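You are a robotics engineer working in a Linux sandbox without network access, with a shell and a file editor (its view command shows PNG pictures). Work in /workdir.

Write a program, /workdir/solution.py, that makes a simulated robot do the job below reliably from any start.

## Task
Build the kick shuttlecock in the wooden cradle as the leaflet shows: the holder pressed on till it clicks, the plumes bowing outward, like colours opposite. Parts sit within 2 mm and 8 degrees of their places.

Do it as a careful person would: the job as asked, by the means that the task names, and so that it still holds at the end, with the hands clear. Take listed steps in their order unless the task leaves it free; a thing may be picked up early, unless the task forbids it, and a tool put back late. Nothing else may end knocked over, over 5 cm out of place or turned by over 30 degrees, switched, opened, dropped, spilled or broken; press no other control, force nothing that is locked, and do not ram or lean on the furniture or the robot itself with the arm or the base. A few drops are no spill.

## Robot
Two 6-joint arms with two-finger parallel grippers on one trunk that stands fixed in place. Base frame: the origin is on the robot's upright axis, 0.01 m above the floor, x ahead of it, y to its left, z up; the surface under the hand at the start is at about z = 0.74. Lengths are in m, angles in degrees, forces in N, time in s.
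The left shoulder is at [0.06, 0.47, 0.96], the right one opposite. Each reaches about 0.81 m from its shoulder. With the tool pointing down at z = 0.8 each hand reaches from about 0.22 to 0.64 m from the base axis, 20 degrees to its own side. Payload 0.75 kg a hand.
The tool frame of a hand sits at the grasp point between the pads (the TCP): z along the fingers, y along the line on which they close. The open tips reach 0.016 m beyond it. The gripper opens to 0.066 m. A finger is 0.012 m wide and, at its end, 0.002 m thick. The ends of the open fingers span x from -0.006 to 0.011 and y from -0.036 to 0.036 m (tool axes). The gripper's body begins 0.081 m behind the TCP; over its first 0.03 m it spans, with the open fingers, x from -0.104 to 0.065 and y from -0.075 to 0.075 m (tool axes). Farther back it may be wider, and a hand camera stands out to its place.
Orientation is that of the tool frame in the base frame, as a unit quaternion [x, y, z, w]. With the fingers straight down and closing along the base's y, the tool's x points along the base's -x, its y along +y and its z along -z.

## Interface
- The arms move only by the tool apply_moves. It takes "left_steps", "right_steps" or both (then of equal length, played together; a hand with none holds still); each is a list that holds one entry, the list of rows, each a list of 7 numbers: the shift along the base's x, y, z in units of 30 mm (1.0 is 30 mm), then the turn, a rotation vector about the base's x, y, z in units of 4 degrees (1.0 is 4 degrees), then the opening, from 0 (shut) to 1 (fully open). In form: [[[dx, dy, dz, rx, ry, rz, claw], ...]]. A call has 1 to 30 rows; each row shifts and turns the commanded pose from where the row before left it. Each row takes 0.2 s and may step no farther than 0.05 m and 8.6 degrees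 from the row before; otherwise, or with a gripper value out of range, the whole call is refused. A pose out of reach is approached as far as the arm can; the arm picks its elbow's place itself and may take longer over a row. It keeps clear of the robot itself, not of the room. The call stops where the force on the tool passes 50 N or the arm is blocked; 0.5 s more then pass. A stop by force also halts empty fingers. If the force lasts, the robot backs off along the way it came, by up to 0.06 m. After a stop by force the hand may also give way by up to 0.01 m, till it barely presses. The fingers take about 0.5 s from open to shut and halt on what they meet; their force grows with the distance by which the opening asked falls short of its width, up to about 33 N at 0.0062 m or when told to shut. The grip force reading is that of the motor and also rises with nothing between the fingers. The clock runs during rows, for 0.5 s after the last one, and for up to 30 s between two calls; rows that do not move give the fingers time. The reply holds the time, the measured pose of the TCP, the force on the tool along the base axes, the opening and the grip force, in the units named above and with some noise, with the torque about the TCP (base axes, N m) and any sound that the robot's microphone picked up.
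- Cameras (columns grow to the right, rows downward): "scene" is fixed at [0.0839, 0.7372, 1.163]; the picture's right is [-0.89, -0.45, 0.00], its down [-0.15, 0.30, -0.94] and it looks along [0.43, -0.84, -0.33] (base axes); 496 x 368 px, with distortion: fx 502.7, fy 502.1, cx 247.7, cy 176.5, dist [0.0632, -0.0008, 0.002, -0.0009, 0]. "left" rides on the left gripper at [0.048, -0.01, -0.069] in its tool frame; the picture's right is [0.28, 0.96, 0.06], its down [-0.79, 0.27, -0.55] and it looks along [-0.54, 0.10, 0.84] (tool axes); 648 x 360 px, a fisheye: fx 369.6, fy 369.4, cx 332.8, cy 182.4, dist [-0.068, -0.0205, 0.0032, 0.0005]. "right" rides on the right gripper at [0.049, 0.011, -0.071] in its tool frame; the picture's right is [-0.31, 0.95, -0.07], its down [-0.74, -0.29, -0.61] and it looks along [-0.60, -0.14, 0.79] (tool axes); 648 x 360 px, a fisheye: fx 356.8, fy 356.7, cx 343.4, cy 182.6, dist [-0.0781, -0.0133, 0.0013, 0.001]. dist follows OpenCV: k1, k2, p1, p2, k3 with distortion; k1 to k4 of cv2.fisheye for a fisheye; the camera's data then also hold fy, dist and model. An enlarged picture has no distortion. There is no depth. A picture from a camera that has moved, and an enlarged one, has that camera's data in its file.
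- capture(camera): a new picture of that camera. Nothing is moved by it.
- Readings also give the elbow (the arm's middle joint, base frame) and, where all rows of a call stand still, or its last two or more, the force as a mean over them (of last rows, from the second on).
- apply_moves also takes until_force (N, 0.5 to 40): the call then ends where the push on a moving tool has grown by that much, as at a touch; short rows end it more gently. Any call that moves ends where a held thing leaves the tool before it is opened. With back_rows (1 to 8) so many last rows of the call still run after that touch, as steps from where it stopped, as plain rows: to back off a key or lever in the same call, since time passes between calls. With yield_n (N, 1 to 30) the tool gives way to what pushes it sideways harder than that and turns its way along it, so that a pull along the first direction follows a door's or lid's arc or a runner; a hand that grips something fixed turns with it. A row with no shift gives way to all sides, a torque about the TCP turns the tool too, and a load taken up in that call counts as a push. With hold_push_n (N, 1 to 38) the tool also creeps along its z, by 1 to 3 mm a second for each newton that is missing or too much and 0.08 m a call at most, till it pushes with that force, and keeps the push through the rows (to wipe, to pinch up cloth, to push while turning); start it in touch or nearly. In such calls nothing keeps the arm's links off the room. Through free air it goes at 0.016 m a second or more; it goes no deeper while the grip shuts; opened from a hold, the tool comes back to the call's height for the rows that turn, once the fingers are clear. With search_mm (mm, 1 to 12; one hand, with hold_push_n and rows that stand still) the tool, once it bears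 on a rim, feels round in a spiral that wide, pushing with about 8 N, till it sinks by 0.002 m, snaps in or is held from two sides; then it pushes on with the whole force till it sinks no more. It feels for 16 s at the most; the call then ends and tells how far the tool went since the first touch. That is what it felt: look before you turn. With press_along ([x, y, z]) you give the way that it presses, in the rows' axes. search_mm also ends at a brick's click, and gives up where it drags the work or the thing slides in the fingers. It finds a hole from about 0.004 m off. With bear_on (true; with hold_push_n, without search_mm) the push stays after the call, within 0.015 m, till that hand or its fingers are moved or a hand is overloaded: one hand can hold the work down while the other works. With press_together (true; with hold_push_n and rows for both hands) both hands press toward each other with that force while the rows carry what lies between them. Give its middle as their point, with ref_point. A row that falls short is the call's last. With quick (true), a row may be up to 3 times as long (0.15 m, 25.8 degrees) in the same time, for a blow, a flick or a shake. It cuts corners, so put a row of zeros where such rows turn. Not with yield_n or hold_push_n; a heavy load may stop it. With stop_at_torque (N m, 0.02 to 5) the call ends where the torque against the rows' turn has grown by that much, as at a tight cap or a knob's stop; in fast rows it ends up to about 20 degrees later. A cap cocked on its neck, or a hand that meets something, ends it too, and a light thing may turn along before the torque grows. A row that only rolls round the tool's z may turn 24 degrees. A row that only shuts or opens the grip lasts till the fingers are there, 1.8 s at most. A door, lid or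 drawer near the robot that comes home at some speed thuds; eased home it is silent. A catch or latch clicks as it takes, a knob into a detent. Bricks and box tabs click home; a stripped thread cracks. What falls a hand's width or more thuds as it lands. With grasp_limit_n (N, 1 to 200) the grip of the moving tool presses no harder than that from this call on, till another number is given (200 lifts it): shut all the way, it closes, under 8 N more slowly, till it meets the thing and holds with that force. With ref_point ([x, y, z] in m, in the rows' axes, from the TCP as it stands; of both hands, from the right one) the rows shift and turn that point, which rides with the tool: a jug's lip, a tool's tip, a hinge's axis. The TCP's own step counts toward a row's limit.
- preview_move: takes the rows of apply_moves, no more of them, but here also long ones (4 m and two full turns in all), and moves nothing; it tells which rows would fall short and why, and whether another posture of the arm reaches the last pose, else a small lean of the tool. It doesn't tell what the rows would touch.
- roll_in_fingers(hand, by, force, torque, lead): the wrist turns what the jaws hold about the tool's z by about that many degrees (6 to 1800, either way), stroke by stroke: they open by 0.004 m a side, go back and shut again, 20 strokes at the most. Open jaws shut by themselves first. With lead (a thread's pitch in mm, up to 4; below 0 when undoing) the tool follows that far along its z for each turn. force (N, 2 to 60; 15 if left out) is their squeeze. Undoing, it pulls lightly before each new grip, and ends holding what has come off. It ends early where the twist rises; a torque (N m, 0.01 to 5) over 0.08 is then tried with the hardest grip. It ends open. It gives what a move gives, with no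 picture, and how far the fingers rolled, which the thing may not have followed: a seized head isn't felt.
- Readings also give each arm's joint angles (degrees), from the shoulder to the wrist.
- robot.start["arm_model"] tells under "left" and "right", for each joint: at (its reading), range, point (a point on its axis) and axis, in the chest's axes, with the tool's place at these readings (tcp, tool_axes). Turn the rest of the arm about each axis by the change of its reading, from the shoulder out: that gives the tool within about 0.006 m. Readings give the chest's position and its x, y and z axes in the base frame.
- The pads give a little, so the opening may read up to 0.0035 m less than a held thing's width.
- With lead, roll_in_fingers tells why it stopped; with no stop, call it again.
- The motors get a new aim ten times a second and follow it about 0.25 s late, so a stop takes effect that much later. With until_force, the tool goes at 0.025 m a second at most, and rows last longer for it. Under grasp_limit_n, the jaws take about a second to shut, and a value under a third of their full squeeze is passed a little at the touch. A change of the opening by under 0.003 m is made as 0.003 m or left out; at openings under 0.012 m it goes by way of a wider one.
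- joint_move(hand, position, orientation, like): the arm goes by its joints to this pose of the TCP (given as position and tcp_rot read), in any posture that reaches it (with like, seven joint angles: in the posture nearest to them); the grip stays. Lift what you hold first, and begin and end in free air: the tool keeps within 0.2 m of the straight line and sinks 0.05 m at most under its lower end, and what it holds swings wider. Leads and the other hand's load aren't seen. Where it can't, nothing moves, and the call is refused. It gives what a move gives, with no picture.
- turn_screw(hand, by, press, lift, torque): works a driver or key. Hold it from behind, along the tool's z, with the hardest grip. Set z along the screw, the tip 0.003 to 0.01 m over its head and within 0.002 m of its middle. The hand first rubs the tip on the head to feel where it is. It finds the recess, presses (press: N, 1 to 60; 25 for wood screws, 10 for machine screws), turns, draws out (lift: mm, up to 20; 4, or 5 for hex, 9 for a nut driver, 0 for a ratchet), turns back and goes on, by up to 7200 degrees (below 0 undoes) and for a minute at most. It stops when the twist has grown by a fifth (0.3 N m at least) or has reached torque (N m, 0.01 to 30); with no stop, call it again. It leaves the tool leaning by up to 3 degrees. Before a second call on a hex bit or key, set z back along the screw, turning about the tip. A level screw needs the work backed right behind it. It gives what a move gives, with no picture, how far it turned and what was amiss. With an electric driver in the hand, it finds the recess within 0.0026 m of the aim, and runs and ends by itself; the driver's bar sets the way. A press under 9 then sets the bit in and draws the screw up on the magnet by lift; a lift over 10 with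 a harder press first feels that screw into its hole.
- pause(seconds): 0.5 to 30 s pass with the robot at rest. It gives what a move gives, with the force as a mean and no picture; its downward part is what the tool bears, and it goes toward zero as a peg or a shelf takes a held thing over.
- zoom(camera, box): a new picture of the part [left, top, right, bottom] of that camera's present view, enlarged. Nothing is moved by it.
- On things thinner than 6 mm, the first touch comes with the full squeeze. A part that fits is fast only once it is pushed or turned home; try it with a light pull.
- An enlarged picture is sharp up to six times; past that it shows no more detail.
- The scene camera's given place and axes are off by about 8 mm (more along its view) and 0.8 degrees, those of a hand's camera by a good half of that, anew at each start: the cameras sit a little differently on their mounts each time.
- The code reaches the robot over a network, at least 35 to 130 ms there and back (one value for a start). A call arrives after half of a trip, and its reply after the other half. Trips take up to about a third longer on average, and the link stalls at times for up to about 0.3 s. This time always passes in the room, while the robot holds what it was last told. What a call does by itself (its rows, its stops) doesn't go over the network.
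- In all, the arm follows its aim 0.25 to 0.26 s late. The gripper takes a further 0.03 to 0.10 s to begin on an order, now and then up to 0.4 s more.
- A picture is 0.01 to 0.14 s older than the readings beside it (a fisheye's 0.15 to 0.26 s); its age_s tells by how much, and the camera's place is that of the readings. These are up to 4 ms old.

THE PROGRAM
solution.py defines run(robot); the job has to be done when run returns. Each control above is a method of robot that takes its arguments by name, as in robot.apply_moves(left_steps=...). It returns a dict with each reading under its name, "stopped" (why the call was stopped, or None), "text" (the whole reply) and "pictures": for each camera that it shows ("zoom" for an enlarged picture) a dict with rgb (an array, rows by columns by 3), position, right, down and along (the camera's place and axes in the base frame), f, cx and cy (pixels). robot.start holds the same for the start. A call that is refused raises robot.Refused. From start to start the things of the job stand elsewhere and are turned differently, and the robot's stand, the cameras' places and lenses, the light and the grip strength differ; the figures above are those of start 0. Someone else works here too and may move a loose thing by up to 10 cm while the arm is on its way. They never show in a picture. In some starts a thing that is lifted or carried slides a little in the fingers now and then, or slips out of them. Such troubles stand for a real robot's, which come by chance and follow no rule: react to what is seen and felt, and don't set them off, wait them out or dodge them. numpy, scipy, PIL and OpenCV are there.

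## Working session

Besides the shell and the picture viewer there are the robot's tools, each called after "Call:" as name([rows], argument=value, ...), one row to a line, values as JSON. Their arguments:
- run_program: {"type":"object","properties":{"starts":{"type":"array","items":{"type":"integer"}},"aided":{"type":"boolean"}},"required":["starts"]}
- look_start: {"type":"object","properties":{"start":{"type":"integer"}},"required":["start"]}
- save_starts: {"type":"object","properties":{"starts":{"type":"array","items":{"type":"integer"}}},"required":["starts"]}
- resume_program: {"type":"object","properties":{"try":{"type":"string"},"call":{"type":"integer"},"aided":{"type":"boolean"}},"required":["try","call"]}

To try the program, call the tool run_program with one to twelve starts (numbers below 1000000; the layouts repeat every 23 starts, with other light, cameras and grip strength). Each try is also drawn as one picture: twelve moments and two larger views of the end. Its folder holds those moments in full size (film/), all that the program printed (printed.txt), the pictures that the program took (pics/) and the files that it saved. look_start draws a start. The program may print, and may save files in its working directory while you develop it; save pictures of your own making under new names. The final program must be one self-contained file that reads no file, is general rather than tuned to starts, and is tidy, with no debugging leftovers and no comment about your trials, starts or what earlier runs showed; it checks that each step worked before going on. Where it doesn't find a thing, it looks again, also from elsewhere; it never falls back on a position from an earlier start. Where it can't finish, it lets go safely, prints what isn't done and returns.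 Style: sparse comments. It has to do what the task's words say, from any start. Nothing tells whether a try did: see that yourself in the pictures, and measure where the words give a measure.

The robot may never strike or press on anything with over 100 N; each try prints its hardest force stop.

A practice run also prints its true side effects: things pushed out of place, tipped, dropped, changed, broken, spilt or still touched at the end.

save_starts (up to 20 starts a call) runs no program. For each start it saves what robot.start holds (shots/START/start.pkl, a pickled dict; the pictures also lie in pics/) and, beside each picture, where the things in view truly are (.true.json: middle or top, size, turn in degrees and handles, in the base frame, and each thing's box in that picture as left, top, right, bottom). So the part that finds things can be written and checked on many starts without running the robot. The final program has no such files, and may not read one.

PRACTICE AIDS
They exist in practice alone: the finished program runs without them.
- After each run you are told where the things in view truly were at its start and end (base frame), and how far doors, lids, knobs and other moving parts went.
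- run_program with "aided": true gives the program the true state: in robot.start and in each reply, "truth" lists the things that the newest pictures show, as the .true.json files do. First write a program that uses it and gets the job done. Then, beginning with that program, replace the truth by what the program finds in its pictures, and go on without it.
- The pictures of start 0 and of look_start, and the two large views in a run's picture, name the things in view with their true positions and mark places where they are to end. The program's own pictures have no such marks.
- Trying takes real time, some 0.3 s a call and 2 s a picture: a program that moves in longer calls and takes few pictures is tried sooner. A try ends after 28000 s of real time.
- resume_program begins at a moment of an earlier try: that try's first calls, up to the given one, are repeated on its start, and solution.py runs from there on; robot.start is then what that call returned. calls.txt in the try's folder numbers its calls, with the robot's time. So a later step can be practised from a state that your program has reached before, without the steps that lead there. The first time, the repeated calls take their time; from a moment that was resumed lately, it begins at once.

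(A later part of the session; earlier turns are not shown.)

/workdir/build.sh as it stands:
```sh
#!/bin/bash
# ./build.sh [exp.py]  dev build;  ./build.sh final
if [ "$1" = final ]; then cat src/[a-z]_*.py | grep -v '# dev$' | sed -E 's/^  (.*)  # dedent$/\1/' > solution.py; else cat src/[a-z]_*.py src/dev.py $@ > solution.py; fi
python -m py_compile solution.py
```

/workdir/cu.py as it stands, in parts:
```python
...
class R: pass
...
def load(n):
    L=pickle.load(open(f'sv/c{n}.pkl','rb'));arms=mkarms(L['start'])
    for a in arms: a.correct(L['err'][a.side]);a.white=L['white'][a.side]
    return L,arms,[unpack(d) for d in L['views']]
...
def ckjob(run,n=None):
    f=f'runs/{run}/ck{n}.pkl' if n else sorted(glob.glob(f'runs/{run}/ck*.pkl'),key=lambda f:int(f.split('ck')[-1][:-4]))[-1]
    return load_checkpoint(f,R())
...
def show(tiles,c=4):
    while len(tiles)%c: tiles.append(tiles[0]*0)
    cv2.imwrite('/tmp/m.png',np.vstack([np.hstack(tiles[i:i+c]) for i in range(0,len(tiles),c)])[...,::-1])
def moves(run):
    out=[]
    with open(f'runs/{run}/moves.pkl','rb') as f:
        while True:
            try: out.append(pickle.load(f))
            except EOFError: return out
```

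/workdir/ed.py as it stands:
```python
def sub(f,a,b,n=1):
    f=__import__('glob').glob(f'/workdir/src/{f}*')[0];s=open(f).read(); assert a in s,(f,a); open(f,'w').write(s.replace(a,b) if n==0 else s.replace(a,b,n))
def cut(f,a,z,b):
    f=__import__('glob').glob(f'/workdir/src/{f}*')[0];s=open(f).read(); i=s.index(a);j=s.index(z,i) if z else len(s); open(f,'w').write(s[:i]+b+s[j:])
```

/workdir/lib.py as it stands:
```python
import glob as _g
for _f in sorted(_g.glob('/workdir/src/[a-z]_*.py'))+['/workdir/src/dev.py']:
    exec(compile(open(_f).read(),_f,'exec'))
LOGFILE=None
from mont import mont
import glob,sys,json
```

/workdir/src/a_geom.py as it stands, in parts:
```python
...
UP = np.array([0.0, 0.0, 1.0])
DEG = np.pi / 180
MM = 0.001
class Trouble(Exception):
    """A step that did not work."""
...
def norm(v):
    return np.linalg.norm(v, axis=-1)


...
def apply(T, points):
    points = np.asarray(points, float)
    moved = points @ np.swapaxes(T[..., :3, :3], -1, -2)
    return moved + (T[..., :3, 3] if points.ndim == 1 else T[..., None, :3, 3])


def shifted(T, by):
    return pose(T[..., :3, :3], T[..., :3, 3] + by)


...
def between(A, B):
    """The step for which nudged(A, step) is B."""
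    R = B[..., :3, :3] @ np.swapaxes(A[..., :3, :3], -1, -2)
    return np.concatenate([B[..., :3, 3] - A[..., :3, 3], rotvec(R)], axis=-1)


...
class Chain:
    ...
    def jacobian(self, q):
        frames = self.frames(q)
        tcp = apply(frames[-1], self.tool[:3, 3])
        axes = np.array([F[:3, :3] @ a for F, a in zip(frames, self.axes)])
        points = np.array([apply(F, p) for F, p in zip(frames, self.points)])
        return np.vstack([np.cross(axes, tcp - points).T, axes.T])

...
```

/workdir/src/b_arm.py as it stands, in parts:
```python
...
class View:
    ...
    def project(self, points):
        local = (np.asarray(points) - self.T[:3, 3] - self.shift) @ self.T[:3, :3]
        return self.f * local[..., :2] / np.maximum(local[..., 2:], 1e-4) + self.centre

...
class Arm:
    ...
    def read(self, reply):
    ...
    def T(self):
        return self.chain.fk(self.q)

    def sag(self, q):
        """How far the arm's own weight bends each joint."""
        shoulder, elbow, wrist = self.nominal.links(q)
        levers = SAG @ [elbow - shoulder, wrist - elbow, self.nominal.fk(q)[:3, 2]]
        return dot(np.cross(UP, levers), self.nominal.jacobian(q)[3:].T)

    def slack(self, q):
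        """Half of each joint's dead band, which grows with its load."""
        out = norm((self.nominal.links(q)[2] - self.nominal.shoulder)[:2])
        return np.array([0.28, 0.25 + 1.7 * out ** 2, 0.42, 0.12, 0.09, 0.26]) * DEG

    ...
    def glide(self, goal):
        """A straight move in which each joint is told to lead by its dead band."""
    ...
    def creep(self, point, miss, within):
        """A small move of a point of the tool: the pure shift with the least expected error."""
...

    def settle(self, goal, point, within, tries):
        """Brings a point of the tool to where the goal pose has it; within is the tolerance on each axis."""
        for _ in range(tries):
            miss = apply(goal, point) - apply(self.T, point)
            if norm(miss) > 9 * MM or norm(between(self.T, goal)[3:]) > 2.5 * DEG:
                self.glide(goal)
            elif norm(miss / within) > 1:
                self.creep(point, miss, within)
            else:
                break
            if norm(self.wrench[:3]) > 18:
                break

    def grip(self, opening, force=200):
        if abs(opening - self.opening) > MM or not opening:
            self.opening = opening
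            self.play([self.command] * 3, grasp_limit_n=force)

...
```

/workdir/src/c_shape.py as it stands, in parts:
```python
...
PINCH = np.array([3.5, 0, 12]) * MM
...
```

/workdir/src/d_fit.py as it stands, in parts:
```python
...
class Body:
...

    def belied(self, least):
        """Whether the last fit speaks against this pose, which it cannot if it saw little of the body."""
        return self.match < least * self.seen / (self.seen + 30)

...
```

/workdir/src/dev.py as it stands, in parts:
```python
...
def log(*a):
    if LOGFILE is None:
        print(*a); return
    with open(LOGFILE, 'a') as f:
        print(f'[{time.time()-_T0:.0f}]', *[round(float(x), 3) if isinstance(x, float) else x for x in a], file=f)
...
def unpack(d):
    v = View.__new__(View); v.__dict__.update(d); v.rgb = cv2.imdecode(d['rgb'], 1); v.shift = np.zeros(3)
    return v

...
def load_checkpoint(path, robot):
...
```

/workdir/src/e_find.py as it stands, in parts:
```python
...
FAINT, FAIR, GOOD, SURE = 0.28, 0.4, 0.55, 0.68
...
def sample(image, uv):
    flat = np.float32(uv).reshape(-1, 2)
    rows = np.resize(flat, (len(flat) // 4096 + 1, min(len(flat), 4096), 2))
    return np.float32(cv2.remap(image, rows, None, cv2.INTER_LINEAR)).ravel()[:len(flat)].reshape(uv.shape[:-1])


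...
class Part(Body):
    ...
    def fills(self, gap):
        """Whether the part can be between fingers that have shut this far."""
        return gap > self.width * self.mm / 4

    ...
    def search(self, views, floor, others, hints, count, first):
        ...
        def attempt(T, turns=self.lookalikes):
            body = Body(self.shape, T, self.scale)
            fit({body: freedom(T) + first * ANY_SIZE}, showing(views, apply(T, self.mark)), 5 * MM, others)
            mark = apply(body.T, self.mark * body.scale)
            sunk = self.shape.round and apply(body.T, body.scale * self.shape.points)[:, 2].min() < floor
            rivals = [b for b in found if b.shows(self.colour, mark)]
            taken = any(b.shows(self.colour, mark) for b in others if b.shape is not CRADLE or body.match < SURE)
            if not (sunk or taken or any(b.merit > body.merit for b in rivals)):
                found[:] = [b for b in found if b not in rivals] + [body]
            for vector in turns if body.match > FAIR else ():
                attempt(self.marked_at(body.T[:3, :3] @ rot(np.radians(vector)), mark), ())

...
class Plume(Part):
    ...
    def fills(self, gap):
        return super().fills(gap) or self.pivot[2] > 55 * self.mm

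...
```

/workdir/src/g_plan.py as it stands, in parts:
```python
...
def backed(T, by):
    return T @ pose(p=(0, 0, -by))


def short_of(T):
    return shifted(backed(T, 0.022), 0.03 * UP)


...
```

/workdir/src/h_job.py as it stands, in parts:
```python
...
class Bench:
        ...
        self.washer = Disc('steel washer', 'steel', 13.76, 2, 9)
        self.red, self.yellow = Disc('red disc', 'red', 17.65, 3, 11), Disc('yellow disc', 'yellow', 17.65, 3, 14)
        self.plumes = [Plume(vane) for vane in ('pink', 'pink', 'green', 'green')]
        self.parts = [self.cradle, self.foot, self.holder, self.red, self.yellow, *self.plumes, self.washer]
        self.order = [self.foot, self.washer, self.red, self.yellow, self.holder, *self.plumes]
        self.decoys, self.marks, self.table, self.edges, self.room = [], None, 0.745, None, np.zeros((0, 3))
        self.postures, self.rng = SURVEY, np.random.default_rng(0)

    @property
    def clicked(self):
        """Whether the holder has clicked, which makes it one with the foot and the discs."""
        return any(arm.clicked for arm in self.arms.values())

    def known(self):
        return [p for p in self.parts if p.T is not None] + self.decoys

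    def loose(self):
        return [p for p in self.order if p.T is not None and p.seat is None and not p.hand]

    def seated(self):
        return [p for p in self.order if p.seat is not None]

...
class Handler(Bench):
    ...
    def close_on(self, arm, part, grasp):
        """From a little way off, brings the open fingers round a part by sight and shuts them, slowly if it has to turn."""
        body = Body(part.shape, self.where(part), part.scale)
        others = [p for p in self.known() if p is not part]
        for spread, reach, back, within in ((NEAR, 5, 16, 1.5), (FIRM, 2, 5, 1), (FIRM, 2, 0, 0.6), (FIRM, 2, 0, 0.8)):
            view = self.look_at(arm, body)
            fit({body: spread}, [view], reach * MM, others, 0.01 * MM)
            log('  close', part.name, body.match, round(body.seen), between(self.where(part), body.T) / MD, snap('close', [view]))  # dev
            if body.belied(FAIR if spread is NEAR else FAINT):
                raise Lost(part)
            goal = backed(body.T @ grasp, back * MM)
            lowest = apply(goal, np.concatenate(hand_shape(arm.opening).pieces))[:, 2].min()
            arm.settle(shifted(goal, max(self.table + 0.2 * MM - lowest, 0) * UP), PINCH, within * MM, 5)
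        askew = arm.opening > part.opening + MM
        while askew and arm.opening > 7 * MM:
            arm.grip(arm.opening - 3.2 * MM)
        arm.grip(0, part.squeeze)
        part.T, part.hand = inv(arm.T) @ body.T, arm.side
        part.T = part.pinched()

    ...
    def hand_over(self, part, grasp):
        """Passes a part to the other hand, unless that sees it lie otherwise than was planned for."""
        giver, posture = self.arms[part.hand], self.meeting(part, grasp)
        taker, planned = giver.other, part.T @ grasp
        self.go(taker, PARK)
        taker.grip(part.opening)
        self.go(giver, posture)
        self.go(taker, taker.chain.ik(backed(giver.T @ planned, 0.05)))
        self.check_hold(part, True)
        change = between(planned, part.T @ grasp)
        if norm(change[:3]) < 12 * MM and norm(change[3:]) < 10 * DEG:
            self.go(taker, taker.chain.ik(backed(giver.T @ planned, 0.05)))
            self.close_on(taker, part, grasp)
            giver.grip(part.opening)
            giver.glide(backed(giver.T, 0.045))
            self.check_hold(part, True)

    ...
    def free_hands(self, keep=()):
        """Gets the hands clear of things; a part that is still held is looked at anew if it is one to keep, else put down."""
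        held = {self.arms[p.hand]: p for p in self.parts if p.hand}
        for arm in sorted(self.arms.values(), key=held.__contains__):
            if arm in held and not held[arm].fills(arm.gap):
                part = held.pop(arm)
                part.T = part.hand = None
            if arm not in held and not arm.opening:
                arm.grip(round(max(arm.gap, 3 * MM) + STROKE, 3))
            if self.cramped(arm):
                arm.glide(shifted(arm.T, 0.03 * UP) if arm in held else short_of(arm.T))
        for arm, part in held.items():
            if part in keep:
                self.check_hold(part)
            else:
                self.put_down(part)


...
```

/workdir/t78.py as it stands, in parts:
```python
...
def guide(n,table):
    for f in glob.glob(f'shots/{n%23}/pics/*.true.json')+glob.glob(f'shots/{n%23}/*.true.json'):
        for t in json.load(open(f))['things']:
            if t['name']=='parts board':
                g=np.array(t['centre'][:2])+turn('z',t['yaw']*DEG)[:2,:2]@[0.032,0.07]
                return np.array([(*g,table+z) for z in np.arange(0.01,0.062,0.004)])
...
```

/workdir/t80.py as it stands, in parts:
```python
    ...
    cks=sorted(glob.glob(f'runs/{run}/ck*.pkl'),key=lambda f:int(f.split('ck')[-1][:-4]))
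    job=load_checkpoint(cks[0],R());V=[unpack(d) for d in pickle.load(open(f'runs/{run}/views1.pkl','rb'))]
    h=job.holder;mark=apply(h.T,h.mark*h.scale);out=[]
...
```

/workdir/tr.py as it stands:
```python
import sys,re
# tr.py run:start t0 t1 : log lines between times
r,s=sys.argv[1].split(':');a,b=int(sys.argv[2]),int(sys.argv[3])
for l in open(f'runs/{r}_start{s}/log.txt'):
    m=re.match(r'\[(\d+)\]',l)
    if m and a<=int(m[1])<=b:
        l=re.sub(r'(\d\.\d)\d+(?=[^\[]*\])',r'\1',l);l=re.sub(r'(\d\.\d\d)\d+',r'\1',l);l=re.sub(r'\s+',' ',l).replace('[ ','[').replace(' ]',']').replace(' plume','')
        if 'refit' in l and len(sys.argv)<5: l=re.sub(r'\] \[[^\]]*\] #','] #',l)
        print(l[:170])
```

```bash
cd /workdir && for s in 82 233 66 68 73 51; do echo "== $s"; grep -n "TROUBLE\|NOTE\|glide off\|put down\|hemmed" runs/051_start$s/log.txt | cut -c1-210; done; grep -h "direct or taken" -A1 runs/0{39,4,5}*/log.txt | grep -B1 "handover" | grep "direct or" | awk '{printf "%.1f\n", $NF}' | sort -n | uniq -c | awk '{printf "%s×%s ", $2,$1}'
```

```text
== 82
43:[520]   hemmed green plume 6.215 6.215
53:[575] put down green plume 0.328 [-0.24 -0.63 -0.74  0.39  0.37  0.77] 0.021 0.072
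108:[861] TROUBLE the red disc is not in its place build>mount>release
185:[1242]   NOTE 979.3 None snap
== 233
42:[525]   hemmed green plume 17.686 17.686
48:[558] TROUBLE the green plume is not where it was expected build>make_room>lift>check_hold
58:[698]   hemmed green plume 5.409 5.409
68:[743] put down green plume 0.879 [ 0.38  0.53 -0.76  0.5   0.37  0.78] 0.021 0.082
127:[1071] TROUBLE the red disc is not in its place build>mount>release
136:[1169]   hemmed green plume 43.5 43.5
209:[1563]   NOTE 1262.5 None snap
319:[1963] TROUBLE no hand can take the green plume to its place build>mount>take
333:[2097]   glide off right [ 0.  0. 35.] [-2.19 -1.   -6.82]
== 66
22:[360] put down green plume 0.997 [ 0.15  0.21 -0.97  0.42 -0.    0.78] 0.018 0.067
156:[949]   NOTE 707.8 None snap
235:[1357]   NOTE 1029.0 None thud
237:[1359] TROUBLE the green plume is not where it was expected build>mount>take>close_on
== 68
135:[886]   NOTE 521.8 None snap
190:[1088] TROUBLE the pink plume is not where it was expected build>mount>regrasp>hand_over>close_on
== 73
149:[1000]   NOTE 569.8 None snap
253:[1449]   glide off left [  1.79  -3.71 -34.22] [ 6.9  -1.28 17.56]
254:[1451]   glide off left [ -6.9    1.28 -17.56] [ 7.28 -1.42 17.27]
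255:[1454]   glide off left [ -7.28   1.42 -17.27] [ 7.55 -1.39 17.07]
257:[1459]   glide off left [ -5.58  -6.38 -24.56] [13.58 -0.86 25.55]
259:[1463]   glide off left [-12.49  -2.76 -28.7 ] [14.17 -0.29 29.31]
261:[1468]   glide off left [-14.34   0.15 -29.31] [17.24 -1.22 29.6 ]
262:[1471] TROUBLE row 1 steps farther than a row can; nothing moved build>mount>lift>glide>play>call>call>_answer
273:[1592]   glide off left [  9.13  -1.21 -25.94] [-4.17 -1.82 -5.63]
277:[1612]   glide off left [ 0.  0. 35.] [ -6.78   5.11 -21.97]
288:[1644]   glide off left [-8.13 44.18  2.68] [-0.58  0.41 -9.25]
== 51
19:[372]   glide off left [ 0.  0. 35.] [-1.43  2.35 -7.4 ]
133:[951]   NOTE 553.3 None snap
215:[1247]   NOTE 837.0 stopped in row 27 (left hand): the held thing left the tool; the commanded pose is now the measured one thud
216:[1247] TROUBLE the left arm was stopped: stopped in row 27 (left hand): the held thing left the tool; the commanded pose is now the measured one build>mount>regrasp>hand_over>go>swing>play
1.8×1 2.0×2 2.1×1 2.3×3 2.4×4 2.5×1 2.6×2 2.7×2 2.8×18 2.9×20 3.0×23 3.1×15 3.2×10 3.3×10 3.4×6 3.5×1 3.6×1 3.7×1 3.8×1 3.9×3 4.0×6 4.1×5 4.2×3 4.3×1 4.4×6 4.5×3 4.6×3 4.7×7 4.8×5 4.9×2 5.0×3 5.1×1 5.2×7 5.4×2 5.5×2 5.6×1 6.0×1 6.1×1 6.4×1 6.5×1 6.7×1 7.1×1 8.9×1 9.5×1 10.1×1 10.9×1 11.1×1 11.5×1 
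```

View /workdir/runs/051_start68/film.png

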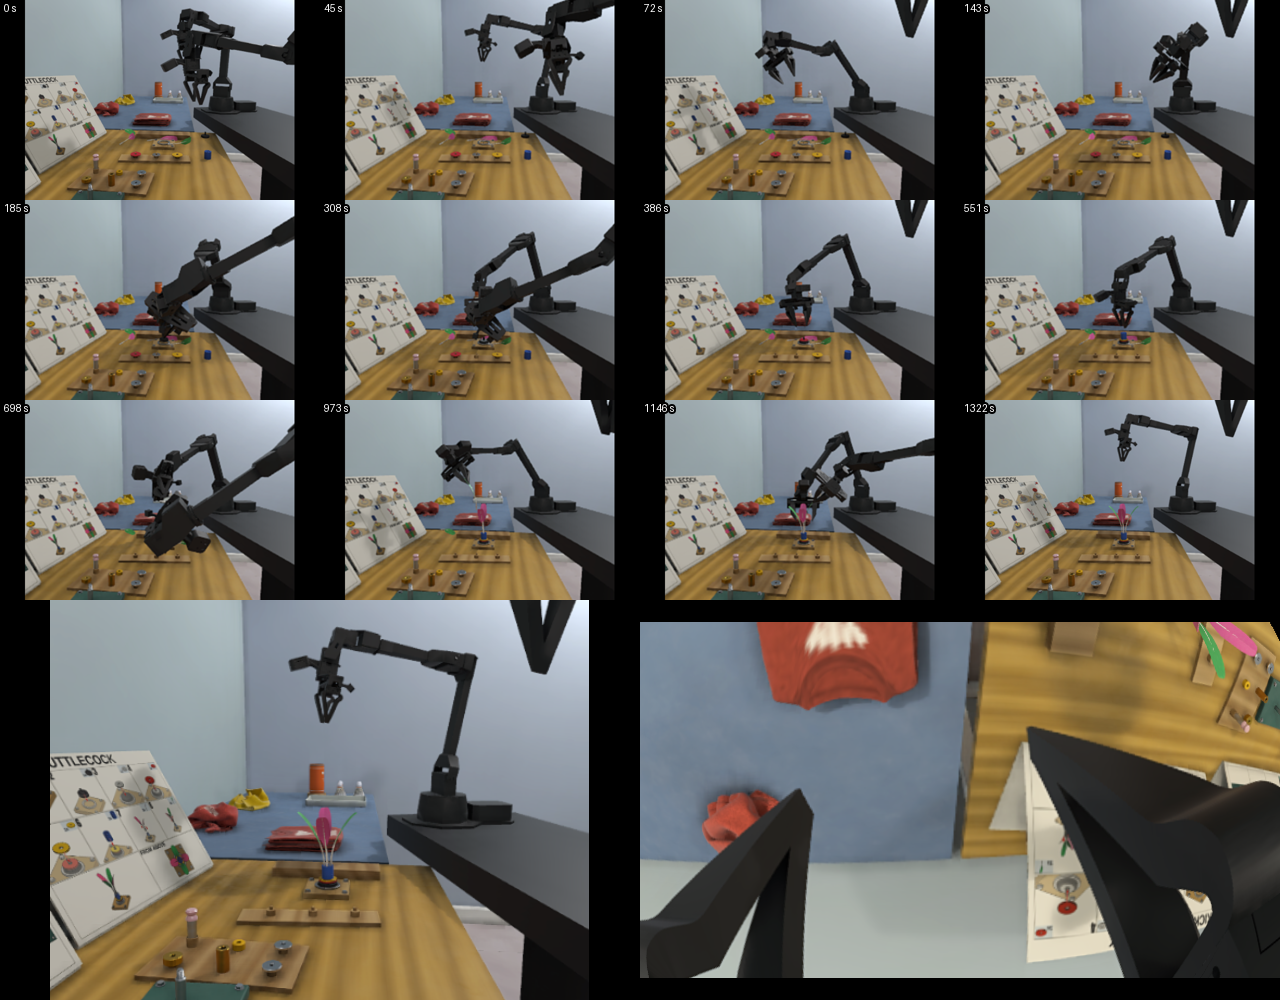

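```bash
cd /workdir && python tr.py 051:73 1420 1700; cat t78.py
```

```text
[1433] refit green 0.76 327 0 [0.6 0.6 0.7] #105 
[1433] off [-0.4 -0.0 0.1 -1.9 3.8 -0.0] 
[1433] CHECKPOINT 527 done green 
[1434] direct [1.3 1.3] 
[1435] pick green left 6.25 0.01 [0.2 0. 29.8] [0.1 -0.7 -0.6] [36.2 63.4 51.6 53.5 35.7 -45.1] 
[1446] close green 0.8 142 [2.7 3.5 -0.0 -0.9 0.1 -2.1] #106 
[1449] glide off left [1.7 -3.7 -34.2] [6.9 -1.2 17.5] 
[1451] glide off left [-6.9 1.2 -17.5] [7.2 -1.4 17.2] 
[1454] glide off left [-7.2 1.4 -17.2] [7.5 -1.3 17.0] 
[1455] close green 0.71 138 [2.8 3.7 -0.2 -1.1 0.3 -2.0] #107 
[1459] glide off left [-5.5 -6.3 -24.5] [13.5 -0.8 25.5] 
[1460] close green 0.73 148 [3.0 3.7 0.0 -1.2 0.7 -2.1] #108 
[1463] glide off left [-12.4 -2.7 -28.7] [14.1 -0.2 29.3] 
[1464] close green 0.72 150 [2.8 3.5 -0.0 -1.3 0.7 -2.1] #109 
[1468] glide off left [-14.3 0.1 -29.3] [17.2 -1.2 29.6] 
[1471] TROUBLE row 1 steps farther than a row can; nothing moved build>mount>lift>glide>play>call>call>_answer 
[1552] stack #110 
[1552] green 0.75 243.96 [-0.8 -0.2 0.5 -1.9 4.2 -0.6] 
[1552] pink 0.72 221.00 [-0.3 -1.0 0.2 -3.8 0.7 -0.2] 
[1552] pink 0.81 275.95 [-0.5 0.3 -0.0 4.4 3.7 0.5] 
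[1552] feather holder 0.78 160.16 [0.1 -0.3 -0.0 -0.6 0.1 0.7] 
[1558] green [0.8] 
[1570] CHECKPOINT 597 survey 2 of 25 views 
[1571] direct [1.3 1.3] 
[1576] pick green left 6.28 0.01 [0.2 -0. 29.8] [0.3 -0.6 -0.7] [39.4 59.4 58.9 40.2 24.7 136.1] 
[1591] close green 0.69 148 [0.3 0.1 -0.4 -2.2 0.7 -0.2] #111 
[1592] glide off left [9.1 -1.2 -25.9] [-4.1 -1.8 -5.6] 
[1594] close green 0.52 191 [-0.6 -0.8 -0.1 -2.1 0.4 0.0] #112 
[1598] close green 0.48 183 [-0.6 -0.7 -0.4 -2.8 0.6 -0.6] #113 
[1603] close green 0.53 166 [-0.1 -0.2 -0.3 -3.2 0.7 -1.5] #114 
[1612] glide off left [0. 0. 35.] [-6.7 5.1 -21.9] 
[1614] refit green 0.79 185 0 [] #115 
[1614] hold 1.8 [0.5 0.2 -1.2 1.3 -1.8 0.8] pinch [0.4 1.0 30.6] 
[1614] direct or taken inf 2.95 
[1614] handover 1.06 [26.9 33.3 101.9 119.7 62.2 -21.1] [45.6 23.3 77.6 25.3 41.9 78.9] [0.4 0.0 0.9] [27.6 0. 110.1] 
[1629] refit green 0.79 247 0 [] #116 
[1629] hold 1.8 [-0.3 0.5 1.8 0.5 0.7 -0.3] pinch [0.6 2.3 29.7] 
[1630] close green 0.67 63 [0.2 -1.3 0.1 -0.1 0.4 0.2] #117 
[1633] close green 0.65 60 [0.3 -1.4 -0.0 -0.4 0.6 -0.0] #118 
[1635] close green 0.67 60 [0.7 -1.4 0.2 -0.2 0.4 -0.4] #119 
[1640] close green 0.65 58 [0.6 -1.6 -0. -0.3 0.3 -0.7] #120 
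[1644] glide off left [-8.1 44.1 2.6] [-0.5 0.4 -9.2] 
[1646] refit green 0.72 284 0 [] #121 
[1646] hold 0.5 [0.2 4.8 -2.3 -2.8 -0.2 -0.5] pinch [27.9 -0.4 109.6] 
[1646] direct or taken 0.03 4.42 
[1646] CHECKPOINT 649 held green 
[1666] refit green 0.68 157 0 [0.7 0.6 0.6] #122 
[1666] off [-12.2 2.0 37.9 -0.2 0.0 -0.0] [0.7 1.2 2.1] [28.8 0.3 110.7] 
[1666] insert green right 0.03 [70.0 29.5 74.5 -40.6 73.0 4.5] [39.3 38.6 106.7 121.3 46.5 -102.9] 
[1669] refit green 0.71 199 0 [0.7 0.6 0.6] #123 
[1669] off [-0.8 0.4 22.5 0.0 -0.2 0.1] [-0.3 0.1 1.8] [28.9 0.6 111.0] 
[1679] refit green 0.70 362 0 [0.7 0.6 0.6] #124 
[1679] off [-1.1 0.4 22.1 -0.1 0.0 -0.3] [-0.3 0.1 1.8] [29.5 1.2 111.2] 
[1682] refit green 0.71 355 0 [0.7 0.6 0.6] #125 
[1682] off [-0.3 -0.1 16.6 -0.4 0.1 -0.4] [-0.2 -0.1 1.] [29.5 1.2 111.5] 
[1688] refit green 0.72 248 0 [0.7 0.6 0.6] #126 
[1688] off [0.0 0.1 12.1 -0.2 0.0 -0.3] [-2.1 -2.9 0.9] [29.6 1.2 110.6] 
exec(open('cu.py').read())
def guide(n,table):
    for f in glob.glob(f'shots/{n%23}/pics/*.true.json')+glob.glob(f'shots/{n%23}/*.true.json'):
        for t in json.load(open(f))['things']:
            if t['name']=='parts board':
                g=np.array(t['centre'][:2])+turn('z',t['yaw']*DEG)[:2,:2]@[0.032,0.07]
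                return np.array([(*g,table+z) for z in np.arange(0.01,0.062,0.004)])
if __name__=='__main__' and sys.argv[0]=='t78.py':
  for d in sorted(sum((glob.glob(f'runs/{a}_start*') for a in sys.argv[1:]),[])):
    r=d[5:];job=ckjob(r);G=guide(int(r.split('start')[1]),job.table)
    if G is None: continue
    tree=cKDTree(G);a=b=9
    for m in moves(r):
        if m['kind'] not in('swing','glide'): continue
        arm=job.arms[m['side']];P=apply(arm.chain.fk(np.linspace(m['q0'],m['q'],12)),hand_shape(0.04).skin[::3])
        dd=tree.query(P,distance_upper_bound=0.1)[0]-0.009;a=min(a,dd[-1].min());b=min(b,dd.min())
    print(r,G[0,:2],'ends %.0f transit %.0f'%(min(a/MM,99),min(b/MM,99)),end=' | ')
```

View /workdir/runs/051_start73/film.png

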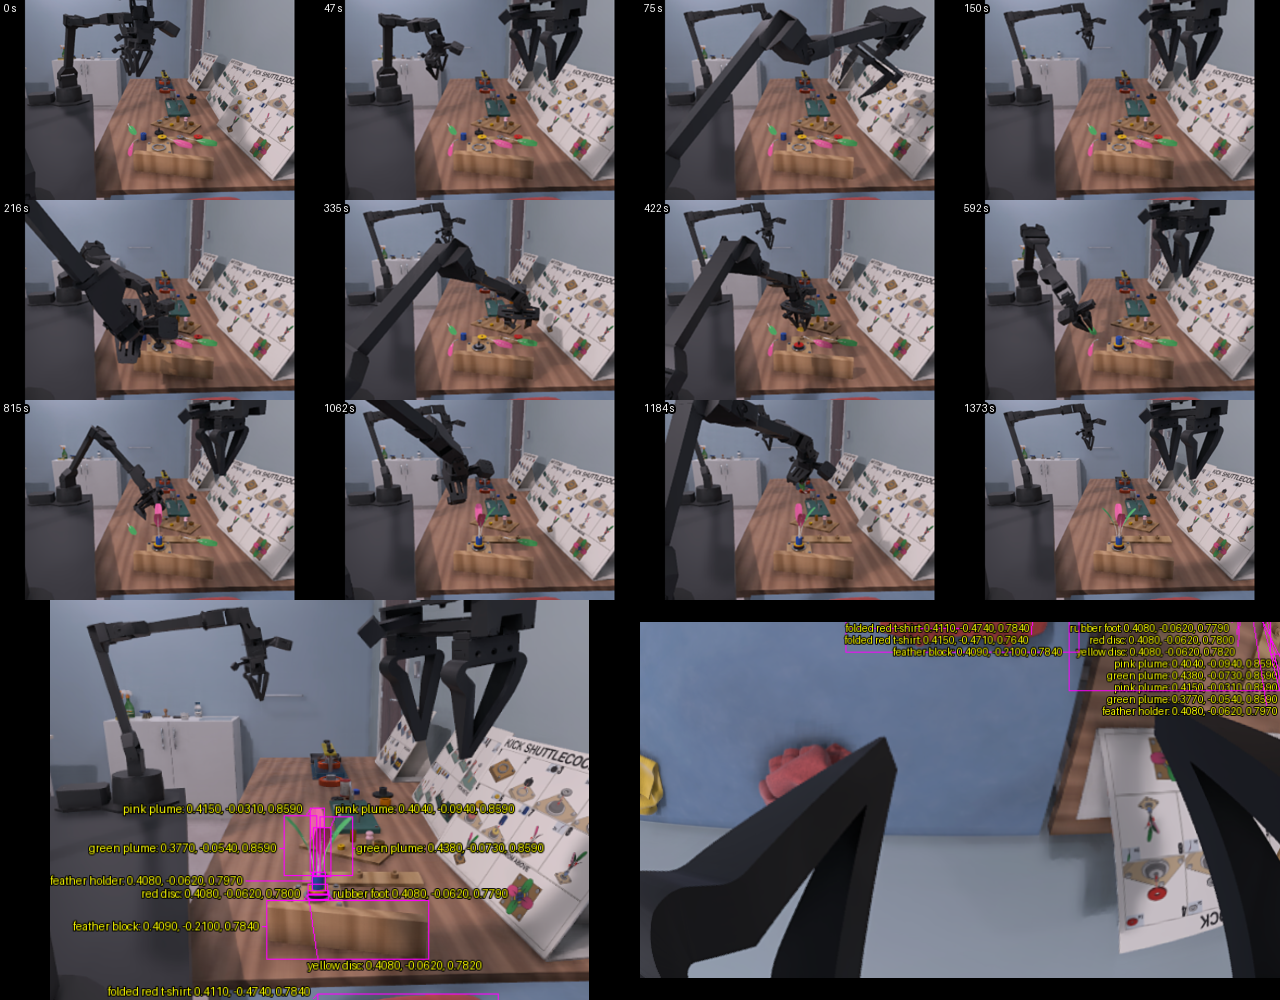

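```bash
cd /workdir && OMP_NUM_THREADS=1 python t78.py 051; echo; python - <<'EOF'
import glob,re,numpy as np
for f in sorted(glob.glob('runs/04[5-9]*/log.txt')+glob.glob('runs/05*/log.txt')):
    for l in open(f):
        if 'glide off' in l:
            a=re.findall(r'\[([^\]]*)\]',l);s,m=[np.array(x.split(),float) for x in a[1:3]]
            if np.linalg.norm(m)>8.5: print(f[5:-8],a[0],s.round(),m.round())
EOF
```

```text
051_start46 [0.68 0.17] ends 57 transit 56 | 051_start73 [0.58 0.09] ends -5 transit -6 | 051_start79 [0.65 0.25] ends 50 transit 45 | 051_start82 [0.68 0.31] ends 99 transit 99 | 
045_start23 1119 [-16.  -0.  42.] [-2. -2. -9.]
045_start30 1063 [-5. 33. -8.] [10. -8.  1.]
045_start30 1064 [-10.   8.  -1.] [ 9. -8. -0.]
045_start30 1066 [-9.  8.  0.] [ 7. -7. -2.]
045_start30 1067 [-7.  7.  2.] [ 7. -7. -1.]
045_start30 1068 [-7.  7.  1.] [ 7. -6.  0.]
045_start30 1071 [-9. 17. -3.] [ 7. -5. -1.]
045_start30 1077 [  3. -21.  35.] [-5.  4. -7.]
045_start30 1078 [ 0.  0. 30.] [-9. -7. -3.]
045_start30 1709 [ 16. -35.  24.] [-1.  0. -9.]
045_start31 927 [-6.  6. 44.] [ -2.   2. -13.]
045_start31 951 [ 0.  0. 35.] [ -3.   2. -10.]
047_start24 1343 [ -1.   2. -40.] [10. -5. 20.]
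047_start24 1349 [-10.   5. -20.] [11. -3. 19.]
047_start28 1611 [18.  8. -5.] [-3. -3. -9.]
047_start38 1712 [  3.  -0. -38.] [ 2.  6. 22.]
047_start38 3112 [  1.  -8. -12.] [5. 7. 9.]
047_start38 3113 [-5. -7. -9.] [4. 6. 8.]
047_start38 3114 [ -3.  -9. -12.] [ 3.  8. 11.]
047_start38 3116 [ -3.  -9. -11.] [ 4.  8. 10.]
047_start38 3120 [ 0.  0. 35.] [-12. -16. -28.]
047_start38 3731 [  4.   4. -30.] [ 6. -1. 13.]
047_start38 3733 [ -4.  10. -20.] [  7. -10.  18.]
047_start38 3735 [ -5.  13. -21.] [  6. -14.  21.]
047_start39 1334 [  1.   0. -37.] [ 1.  5. 16.]
047_start39 2089 [ -0.   5. -34.] [ 5.  4. 12.]
047_start39 2099 [ -5.  -4. -12.] [ 4.  4. 12.]
047_start39 2103 [ -4.  -4. -12.] [ -4.  -4. -11.]
047_start43 1232 [ 0.  0. 35.] [ -3.  -3. -11.]
047_start43 1788 [  1. -43.  12.] [-25.  19.  -5.]
050_start210 473 [ 0.  0. 35.] [-0.  0. -9.]
050_start50 1218 [ 0.  0. 35.] [ -4.   4. -15.]
050_start62 1403 [ 0.  0. 35.] [-4.  4. -9.]
050_start63 1089 [ 0.  0. 35.] [  4.  -6. -10.]
050_start65 1055 [ 0.  0. 35.] [-3.  2. -8.]
051_start67 824 [ -0. -20.  39.] [ -5.   2. -14.]
051_start67 872 [ 5. 26. 36.] [-19. -14. -22.]
051_start67 3075 [-3. 44. 11.] [-20. -23.  -5.]
051_start67 3301 [19. 41.  4.] [-31. -29.  -3.]
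051_start73 1449 [  2.  -4. -34.] [ 7. -1. 18.]
051_start73 1451 [ -7.   1. -18.] [ 7. -1. 17.]
051_start73 1454 [ -7.   1. -17.] [ 8. -1. 17.]
051_start73 1459 [ -6.  -6. -25.] [14. -1. 26.]
051_start73 1463 [-12.  -3. -29.] [14. -0. 29.]
051_start73 1468 [-14.   0. -29.] [17. -1. 30.]
051_start73 1612 [ 0.  0. 35.] [ -7.   5. -22.]
051_start73 1644 [-8. 44.  3.] [-1.  0. -9.]
051_start79 1532 [ -9. -29.  11.] [ 6. 10. -5.]
```

```bash
cd /workdir && cat > t81.py <<'EOF'
exec(open('cu.py').read())
A=[];N=[]
for d in sorted(sum((glob.glob(f'runs/{a}_start*') for a in sys.argv[1:]),[])):
    r=d[5:];job=ckjob(r)
    for m in moves(r):
        arm=job.arms[m['side']]
        if m['kind'] in ('press',): continue
        dl=(m['aim']+m['sag']-m['q'])-(m['aim0']+arm.sag(m['q0'])-m['q0'])
        s=arm.slack(m['q'])+arm.slack(m['q0']);ex=dl-np.clip(dl,-s,s)
        A.append([norm((arm.nominal.jacobian(m['q'])@ex)[:3])/MM,np.abs(ex).max()/DEG,norm(m['wrench'][:3])]);N.append((r,m['n'],m['kind'],(ex/DEG).round(1)))
A=np.array(A);print(len(A),np.percentile(A,[50,90,99,99.7],axis=0))
for k in np.flatnonzero((A[:,0]>4.5)|(A[:,1]>1.3)): print(*N[k],A[k].round(1))
EOF
OMP_NUM_THREADS=1 python t81.py 045 050 051 | head -70
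```

```text
13630 [[ 0.43  0.13  5.69]
 [ 2.45  0.51 10.02]
 [ 5.76  1.07 13.17]
 [ 8.08  1.74 14.  ]]
045_start23 72 swing [ 0.   0.3  0.   0.5  0.4 -0.2] [4.6 0.5 9.7]
045_start23 276 glide [ 0.  -0.8  0.   0.   0.2  0. ] [7.8 0.8 3.6]
045_start23 298 creep [ 0.   0.  -0.8  0.   0.7 -0.2] [4.9 0.8 4.4]
045_start23 434 glide [ 0.  -0.4  0.   0.1  0.   0. ] [4.9 0.4 9. ]
045_start23 623 glide [ 0.  -0.5  0.  -0.5 -0.1  0.2] [5.8 0.5 9.8]
045_start24 169 glide [0.  0.5 0.  0.  0.5 0. ] [6.  0.5 2.4]
045_start24 399 swing [ 0.  -0.6  0.   0.   0.2  0. ] [6.1 0.6 6.6]
045_start25 250 glide [ 0.   0.   0.8 -0.1 -0.5  0.1] [5.1 0.8 4.3]
045_start25 402 swing [ 0.1  0.4  0.  -0.5  0.   0. ] [4.7 0.5 4.1]
045_start25 433 swing [ 0.   0.3  0.   0.  -0.3  0. ] [4.5 0.3 2.3]
045_start28 37 swing [ 0.   0.9 -1.3  0.   0.1 -0.3] [ 3.8  1.3 12.8]
045_start28 39 swing [-0.1 -0.8  1.6  0.1 -0.1  0. ] [7.2 1.6 7.5]
045_start28 160 swing [0.  0.5 0.  0.  0.3 0. ] [ 5.5  0.5 10.1]
045_start28 273 glide [ 0.  -0.6  0.   0.  -0.3  0. ] [ 6.8  0.6 10. ]
045_start28 381 glide [ 0. -1.  0.  0.  0.  0.] [ 9.9  1.  10. ]
045_start28 396 swing [ 0.   1.2 -1.8  0.   0.5 -0.4] [ 3.7  1.8 11.9]
045_start28 398 swing [ 0.  -1.   1.7  0.  -0.2  0. ] [7.  1.7 7.9]
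045_start28 501 glide [ 0.  -0.9  0.   0.   0.   0. ] [ 9.4  0.9 10.8]
045_start28 576 glide [ 0.  -0.5  0.   0.  -0.   0. ] [5.5 0.5 3.9]
045_start28 586 swing [ 0.  -0.6  0.  -0.4 -0.2  0.4] [5.4 0.6 3.4]
045_start28 666 glide [ 0.  -0.5  0.   0.   0.1  0. ] [5.3 0.5 7.9]
045_start28 745 glide [ 0.   0.   1.1 -0.1 -1.   0.5] [5.9 1.1 2.1]
045_start28 778 swing [ 0.   0.5 -0.1 -1.5 -0.1  1.6] [2.9 1.6 5.6]
045_start28 780 swing [ 0.   0.   0.5  1.4 -0.2 -1.6] [ 4.1  1.6 11.4]
045_start28 868 glide [ 0.  -1.1  0.3  0.2 -0.2  0. ] [9.8 1.1 4. ]
045_start28 872 swing [ 0.  -0.6  0.   0.6 -0.1 -0. ] [7.4 0.6 8.2]
045_start28 896 glide [ 0.  -1.1  0.   0.6  0.   0. ] [12.8  1.1 10. ]
045_start28 1055 glide [ 0.  -0.7  0.  -0.2 -0.1  0. ] [ 8.8  0.7 10.1]
045_start28 1124 glide [ 0.  -0.4  0.   0.   0.   0. ] [4.5 0.4 3.3]
045_start28 1236 glide [ 0.  -0.8  0.   0.   0.   0. ] [7.9 0.8 4.6]
045_start28 1254 glide [ 0.  -0.5  0.   0.   0.   0. ] [5.1 0.5 3.8]
045_start28 1322 glide [-0.2 -0.6  0.1 -0.  -0.   0. ] [4.8 0.6 6.5]
045_start29 121 swing [ 0.  -0.5  0.   0.  -0.1  0. ] [4.6 0.5 3.2]
045_start29 356 swing [-0.1 -0.5  0.  -0.1  0.   0. ] [4.7 0.5 4.7]
045_start29 552 swing [0.  0.4 0.  0.1 0.4 0. ] [5.7 0.4 3.6]
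045_start29 576 swing [ 0.   0.5  0.  -0.5  0.   0.1] [5.2 0.5 3.5]
045_start29 597 glide [ 0.  -0.6 -0.2  0.  -0.5  0. ] [5.5 0.6 3.6]
045_start30 307 glide [ 0.  -0.4  0.  -0.2  0.   0. ] [4.6 0.4 7.8]
045_start30 311 swing [ 0.   0.5  0.  -0.3  0.   0. ] [5.7 0.5 3. ]
045_start30 378 glide [0.6 0.  0.  0.  0.  0. ] [6.9 0.6 7.6]
045_start30 390 glide [-2.6  0.   0.   0.   0.1  0. ] [27.5  2.6 14. ]
045_start30 391 glide [-0.6  0.   0.   0.   0.   0.5] [5.6 0.6 4.4]
045_start30 394 swing [-2.   2.9 -1.9  2.   0.4 -2.9] [13.3  2.9  6.3]
045_start30 396 swing [ 0.1 -1.6  2.   0.4 -2.5  0.4] [6.1 2.5 7.9]
045_start30 398 swing [-0.2  1.4 -1.6 -0.2  2.2 -0.4] [2.3 2.2 5.5]
045_start30 402 swing [ 0.8 -0.2  1.3 -3.3  0.   3.4] [13.1  3.4  8.1]
045_start30 427 swing [ 0.   0.  -0.5  0.9  0.4  0. ] [5.3 0.9 4.4]
045_start30 439 swing [ 0.  -0.6  0.   0.  -0.1  0. ] [6.7 0.6 3.1]
045_start30 463 glide [ 0.   0.   0.  -1.6 -0.6  1.5] [ 2.7  1.6 10.1]
045_start30 466 glide [-0.   0.   0.   2.5  0.1 -2.5] [ 2.   2.5 10.7]
045_start30 546 swing [ 0.  -0.6  0.   0.   0.   0. ] [6.9 0.6 3.8]
045_start31 121 swing [0.  0.4 0.  0.  0.  0. ] [ 4.5  0.4 10.1]
045_start31 124 swing [ 0.   0.   0.  -1.3 -0.1  0.9] [2.9 1.3 6.7]
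045_start31 213 swing [ 0.  -0.4  0.   0.   0.   0. ] [4.8 0.4 4.2]
045_start31 222 glide [ 0.  -0.5  0.   0.  -0.1  0. ] [4.9 0.5 3.6]
045_start31 252 swing [ 0.  -0.4  0.   0.   0.   0. ] [4.7 0.4 3.3]
045_start31 274 swing [ 0.   0.8 -0.3  0.   0.5  0. ] [7.7 0.8 3.7]
045_start31 311 swing [ 0.   1.  -1.3  0.   0.8  0. ] [ 3.9  1.3 10.8]
045_start31 312 swing [ 0.   0.   0.8  0.  -0.1  0. ] [6.2 0.8 2.7]
045_start31 347 creep [ 0.  -0.6  0.   0.   0.1  0. ] [5.4 0.6 4.3]
045_start31 393 swing [0.  0.7 0.  0.  0.2 0. ] [5.1 0.7 2.9]
045_start31 408 glide [ 0.  -0.7  0.   0.  -0.   0. ] [5.4 0.7 5.9]
045_start31 414 swing [ 0.  -0.6  0.2  0.  -0.4 -0.1] [5.7 0.6 7.6]
045_start31 458 swing [ 0.   0.  -0.8 -0.3  0.1  0.5] [5.1 0.8 2.7]
045_start32 220 swing [0.  0.5 0.  0.  0.6 0. ] [6.8 0.6 9.1]
045_start32 256 swing [ 0.  -0.4  0.   0.  -0.4  0. ] [4.8 0.4 2.9]Traceback (most recent call last):
  File "/workdir/t81.py", line 12, in <module>
    for k in np.flatnonzero((A[:,0]>4.5)|(A[:,1]>1.3)): print(*N[k],A[k].round(1))
                                                        ~~~~~^^^^^^^^^^^^^^^^^^^^^
BrokenPipeError: [Errno 32] Broken pipe
```

```bash
cd /workdir && cat > /tmp/e.py <<'EOF'
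from ed import *
sub('d_', "    def belied(self, least):", '''    @property
    def support(self):
        """Of two poses that match about equally, this is greater for the one that explains more edges."""
        return (self.match - FAIR) * self.seen

    def belied(self, least):''')
sub('e_', "any(b.merit > body.merit for b in rivals)", "any(b.support > body.support for b in rivals)")
cut('b_', "    def settle(self, goal", "    def grip(", '''    def settle(self, goal, point, within, tries):
        """Brings a point of the tool to where the goal pose has it, within a tolerance on each axis; false if it is held off."""
        for attempt in range(tries + 1):
            miss = apply(goal, point) - apply(self.T, point)
            if attempt == tries or attempt and (norm(miss) > 10 * MM or norm(self.wrench[:3]) > 18):
                break
            if norm(miss) > 9 * MM or norm(between(self.T, goal)[3:]) > 2.5 * DEG:
                self.glide(goal)
            elif norm(miss / within) > 1:
                self.creep(point, miss, within)
            else:
                break
        return norm(miss) < 10 * MM

''')
sub('h_', """            arm.settle(shifted(goal, max(self.table + 0.2 * MM - lowest, 0) * UP), PINCH, within * MM, 5)
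""", """            if not arm.settle(shifted(goal, max(self.table + 0.2 * MM - lowest, 0) * UP), PINCH, within * MM, 5):
                raise Trouble(f'something keeps the {arm.side} hand from the {part.name}')
""")
sub('h_', """            self.close_on(taker, part, grasp)
            giver.grip""", """            held = part.T
            self.close_on(taker, part, grasp)
            if not part.fills(taker.gap) or taker.gap > part.width * part.mm + 2 * MM:
                part.T, part.hand = held, giver.side
                raise Trouble(f'the {taker.side} hand has not got hold of the {part.name}')
            giver.grip""")
sub('h_', "arm.glide(shifted(arm.T, 0.03 * UP) if arm in held else short_of(arm.T))", "arm.glide(shifted(arm.T, 0.03 * UP) if arm in held else backed(arm.T, 0.04) if held else short_of(arm.T))")
EOF
PYTHONPATH=. python /tmp/e.py && ./build.sh && cat lib.py && cat > t82.py <<'EOF'
exec(open('cu.py').read());exec(open('t78.py').read().split('if __name__')[0])
LOGFILE=None
def first(run):
    run=run.replace(':','_start')
    cks=sorted(glob.glob(f'runs/{run}/ck*.pkl'),key=lambda f:int(f.split('ck')[-1][:-4]))
    return load_checkpoint(cks[0],R()),[unpack(d) for d in pickle.load(open(f'runs/{run}/views1.pkl','rb'))]
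if sys.argv[0]=='t82.py':
    job,V=first(sys.argv[1]);G=guide(int(sys.argv[1].split(':')[1]),job.table);T=[]
    for v in V:
        uv=v.project(G[[0,-1]])
        if sample(v.clear,uv).min()>.5:
            c=uv.mean(0);k=1.6;T.append(cv2.warpAffine(v.rgb,np.array([[k,0,150-k*c[0]],[0,k,150-k*c[1]]]),(300,300)))
    show(T,5);print(len(T));P=job.room;print((P[norm(P[:,:2]-G[0,:2])<.015][:,2].max()-job.table)/MM)
EOF
OMP_NUM_THREADS=1 python t82.py 051:73
```

```text
import glob as _g
for _f in sorted(_g.glob('/workdir/src/[a-z]_*.py'))+['/workdir/src/dev.py']:
    exec(compile(open(_f).read(),_f,'exec'))
LOGFILE=None
from mont import mont
import glob,sys,json
15
5.000000000000004
```

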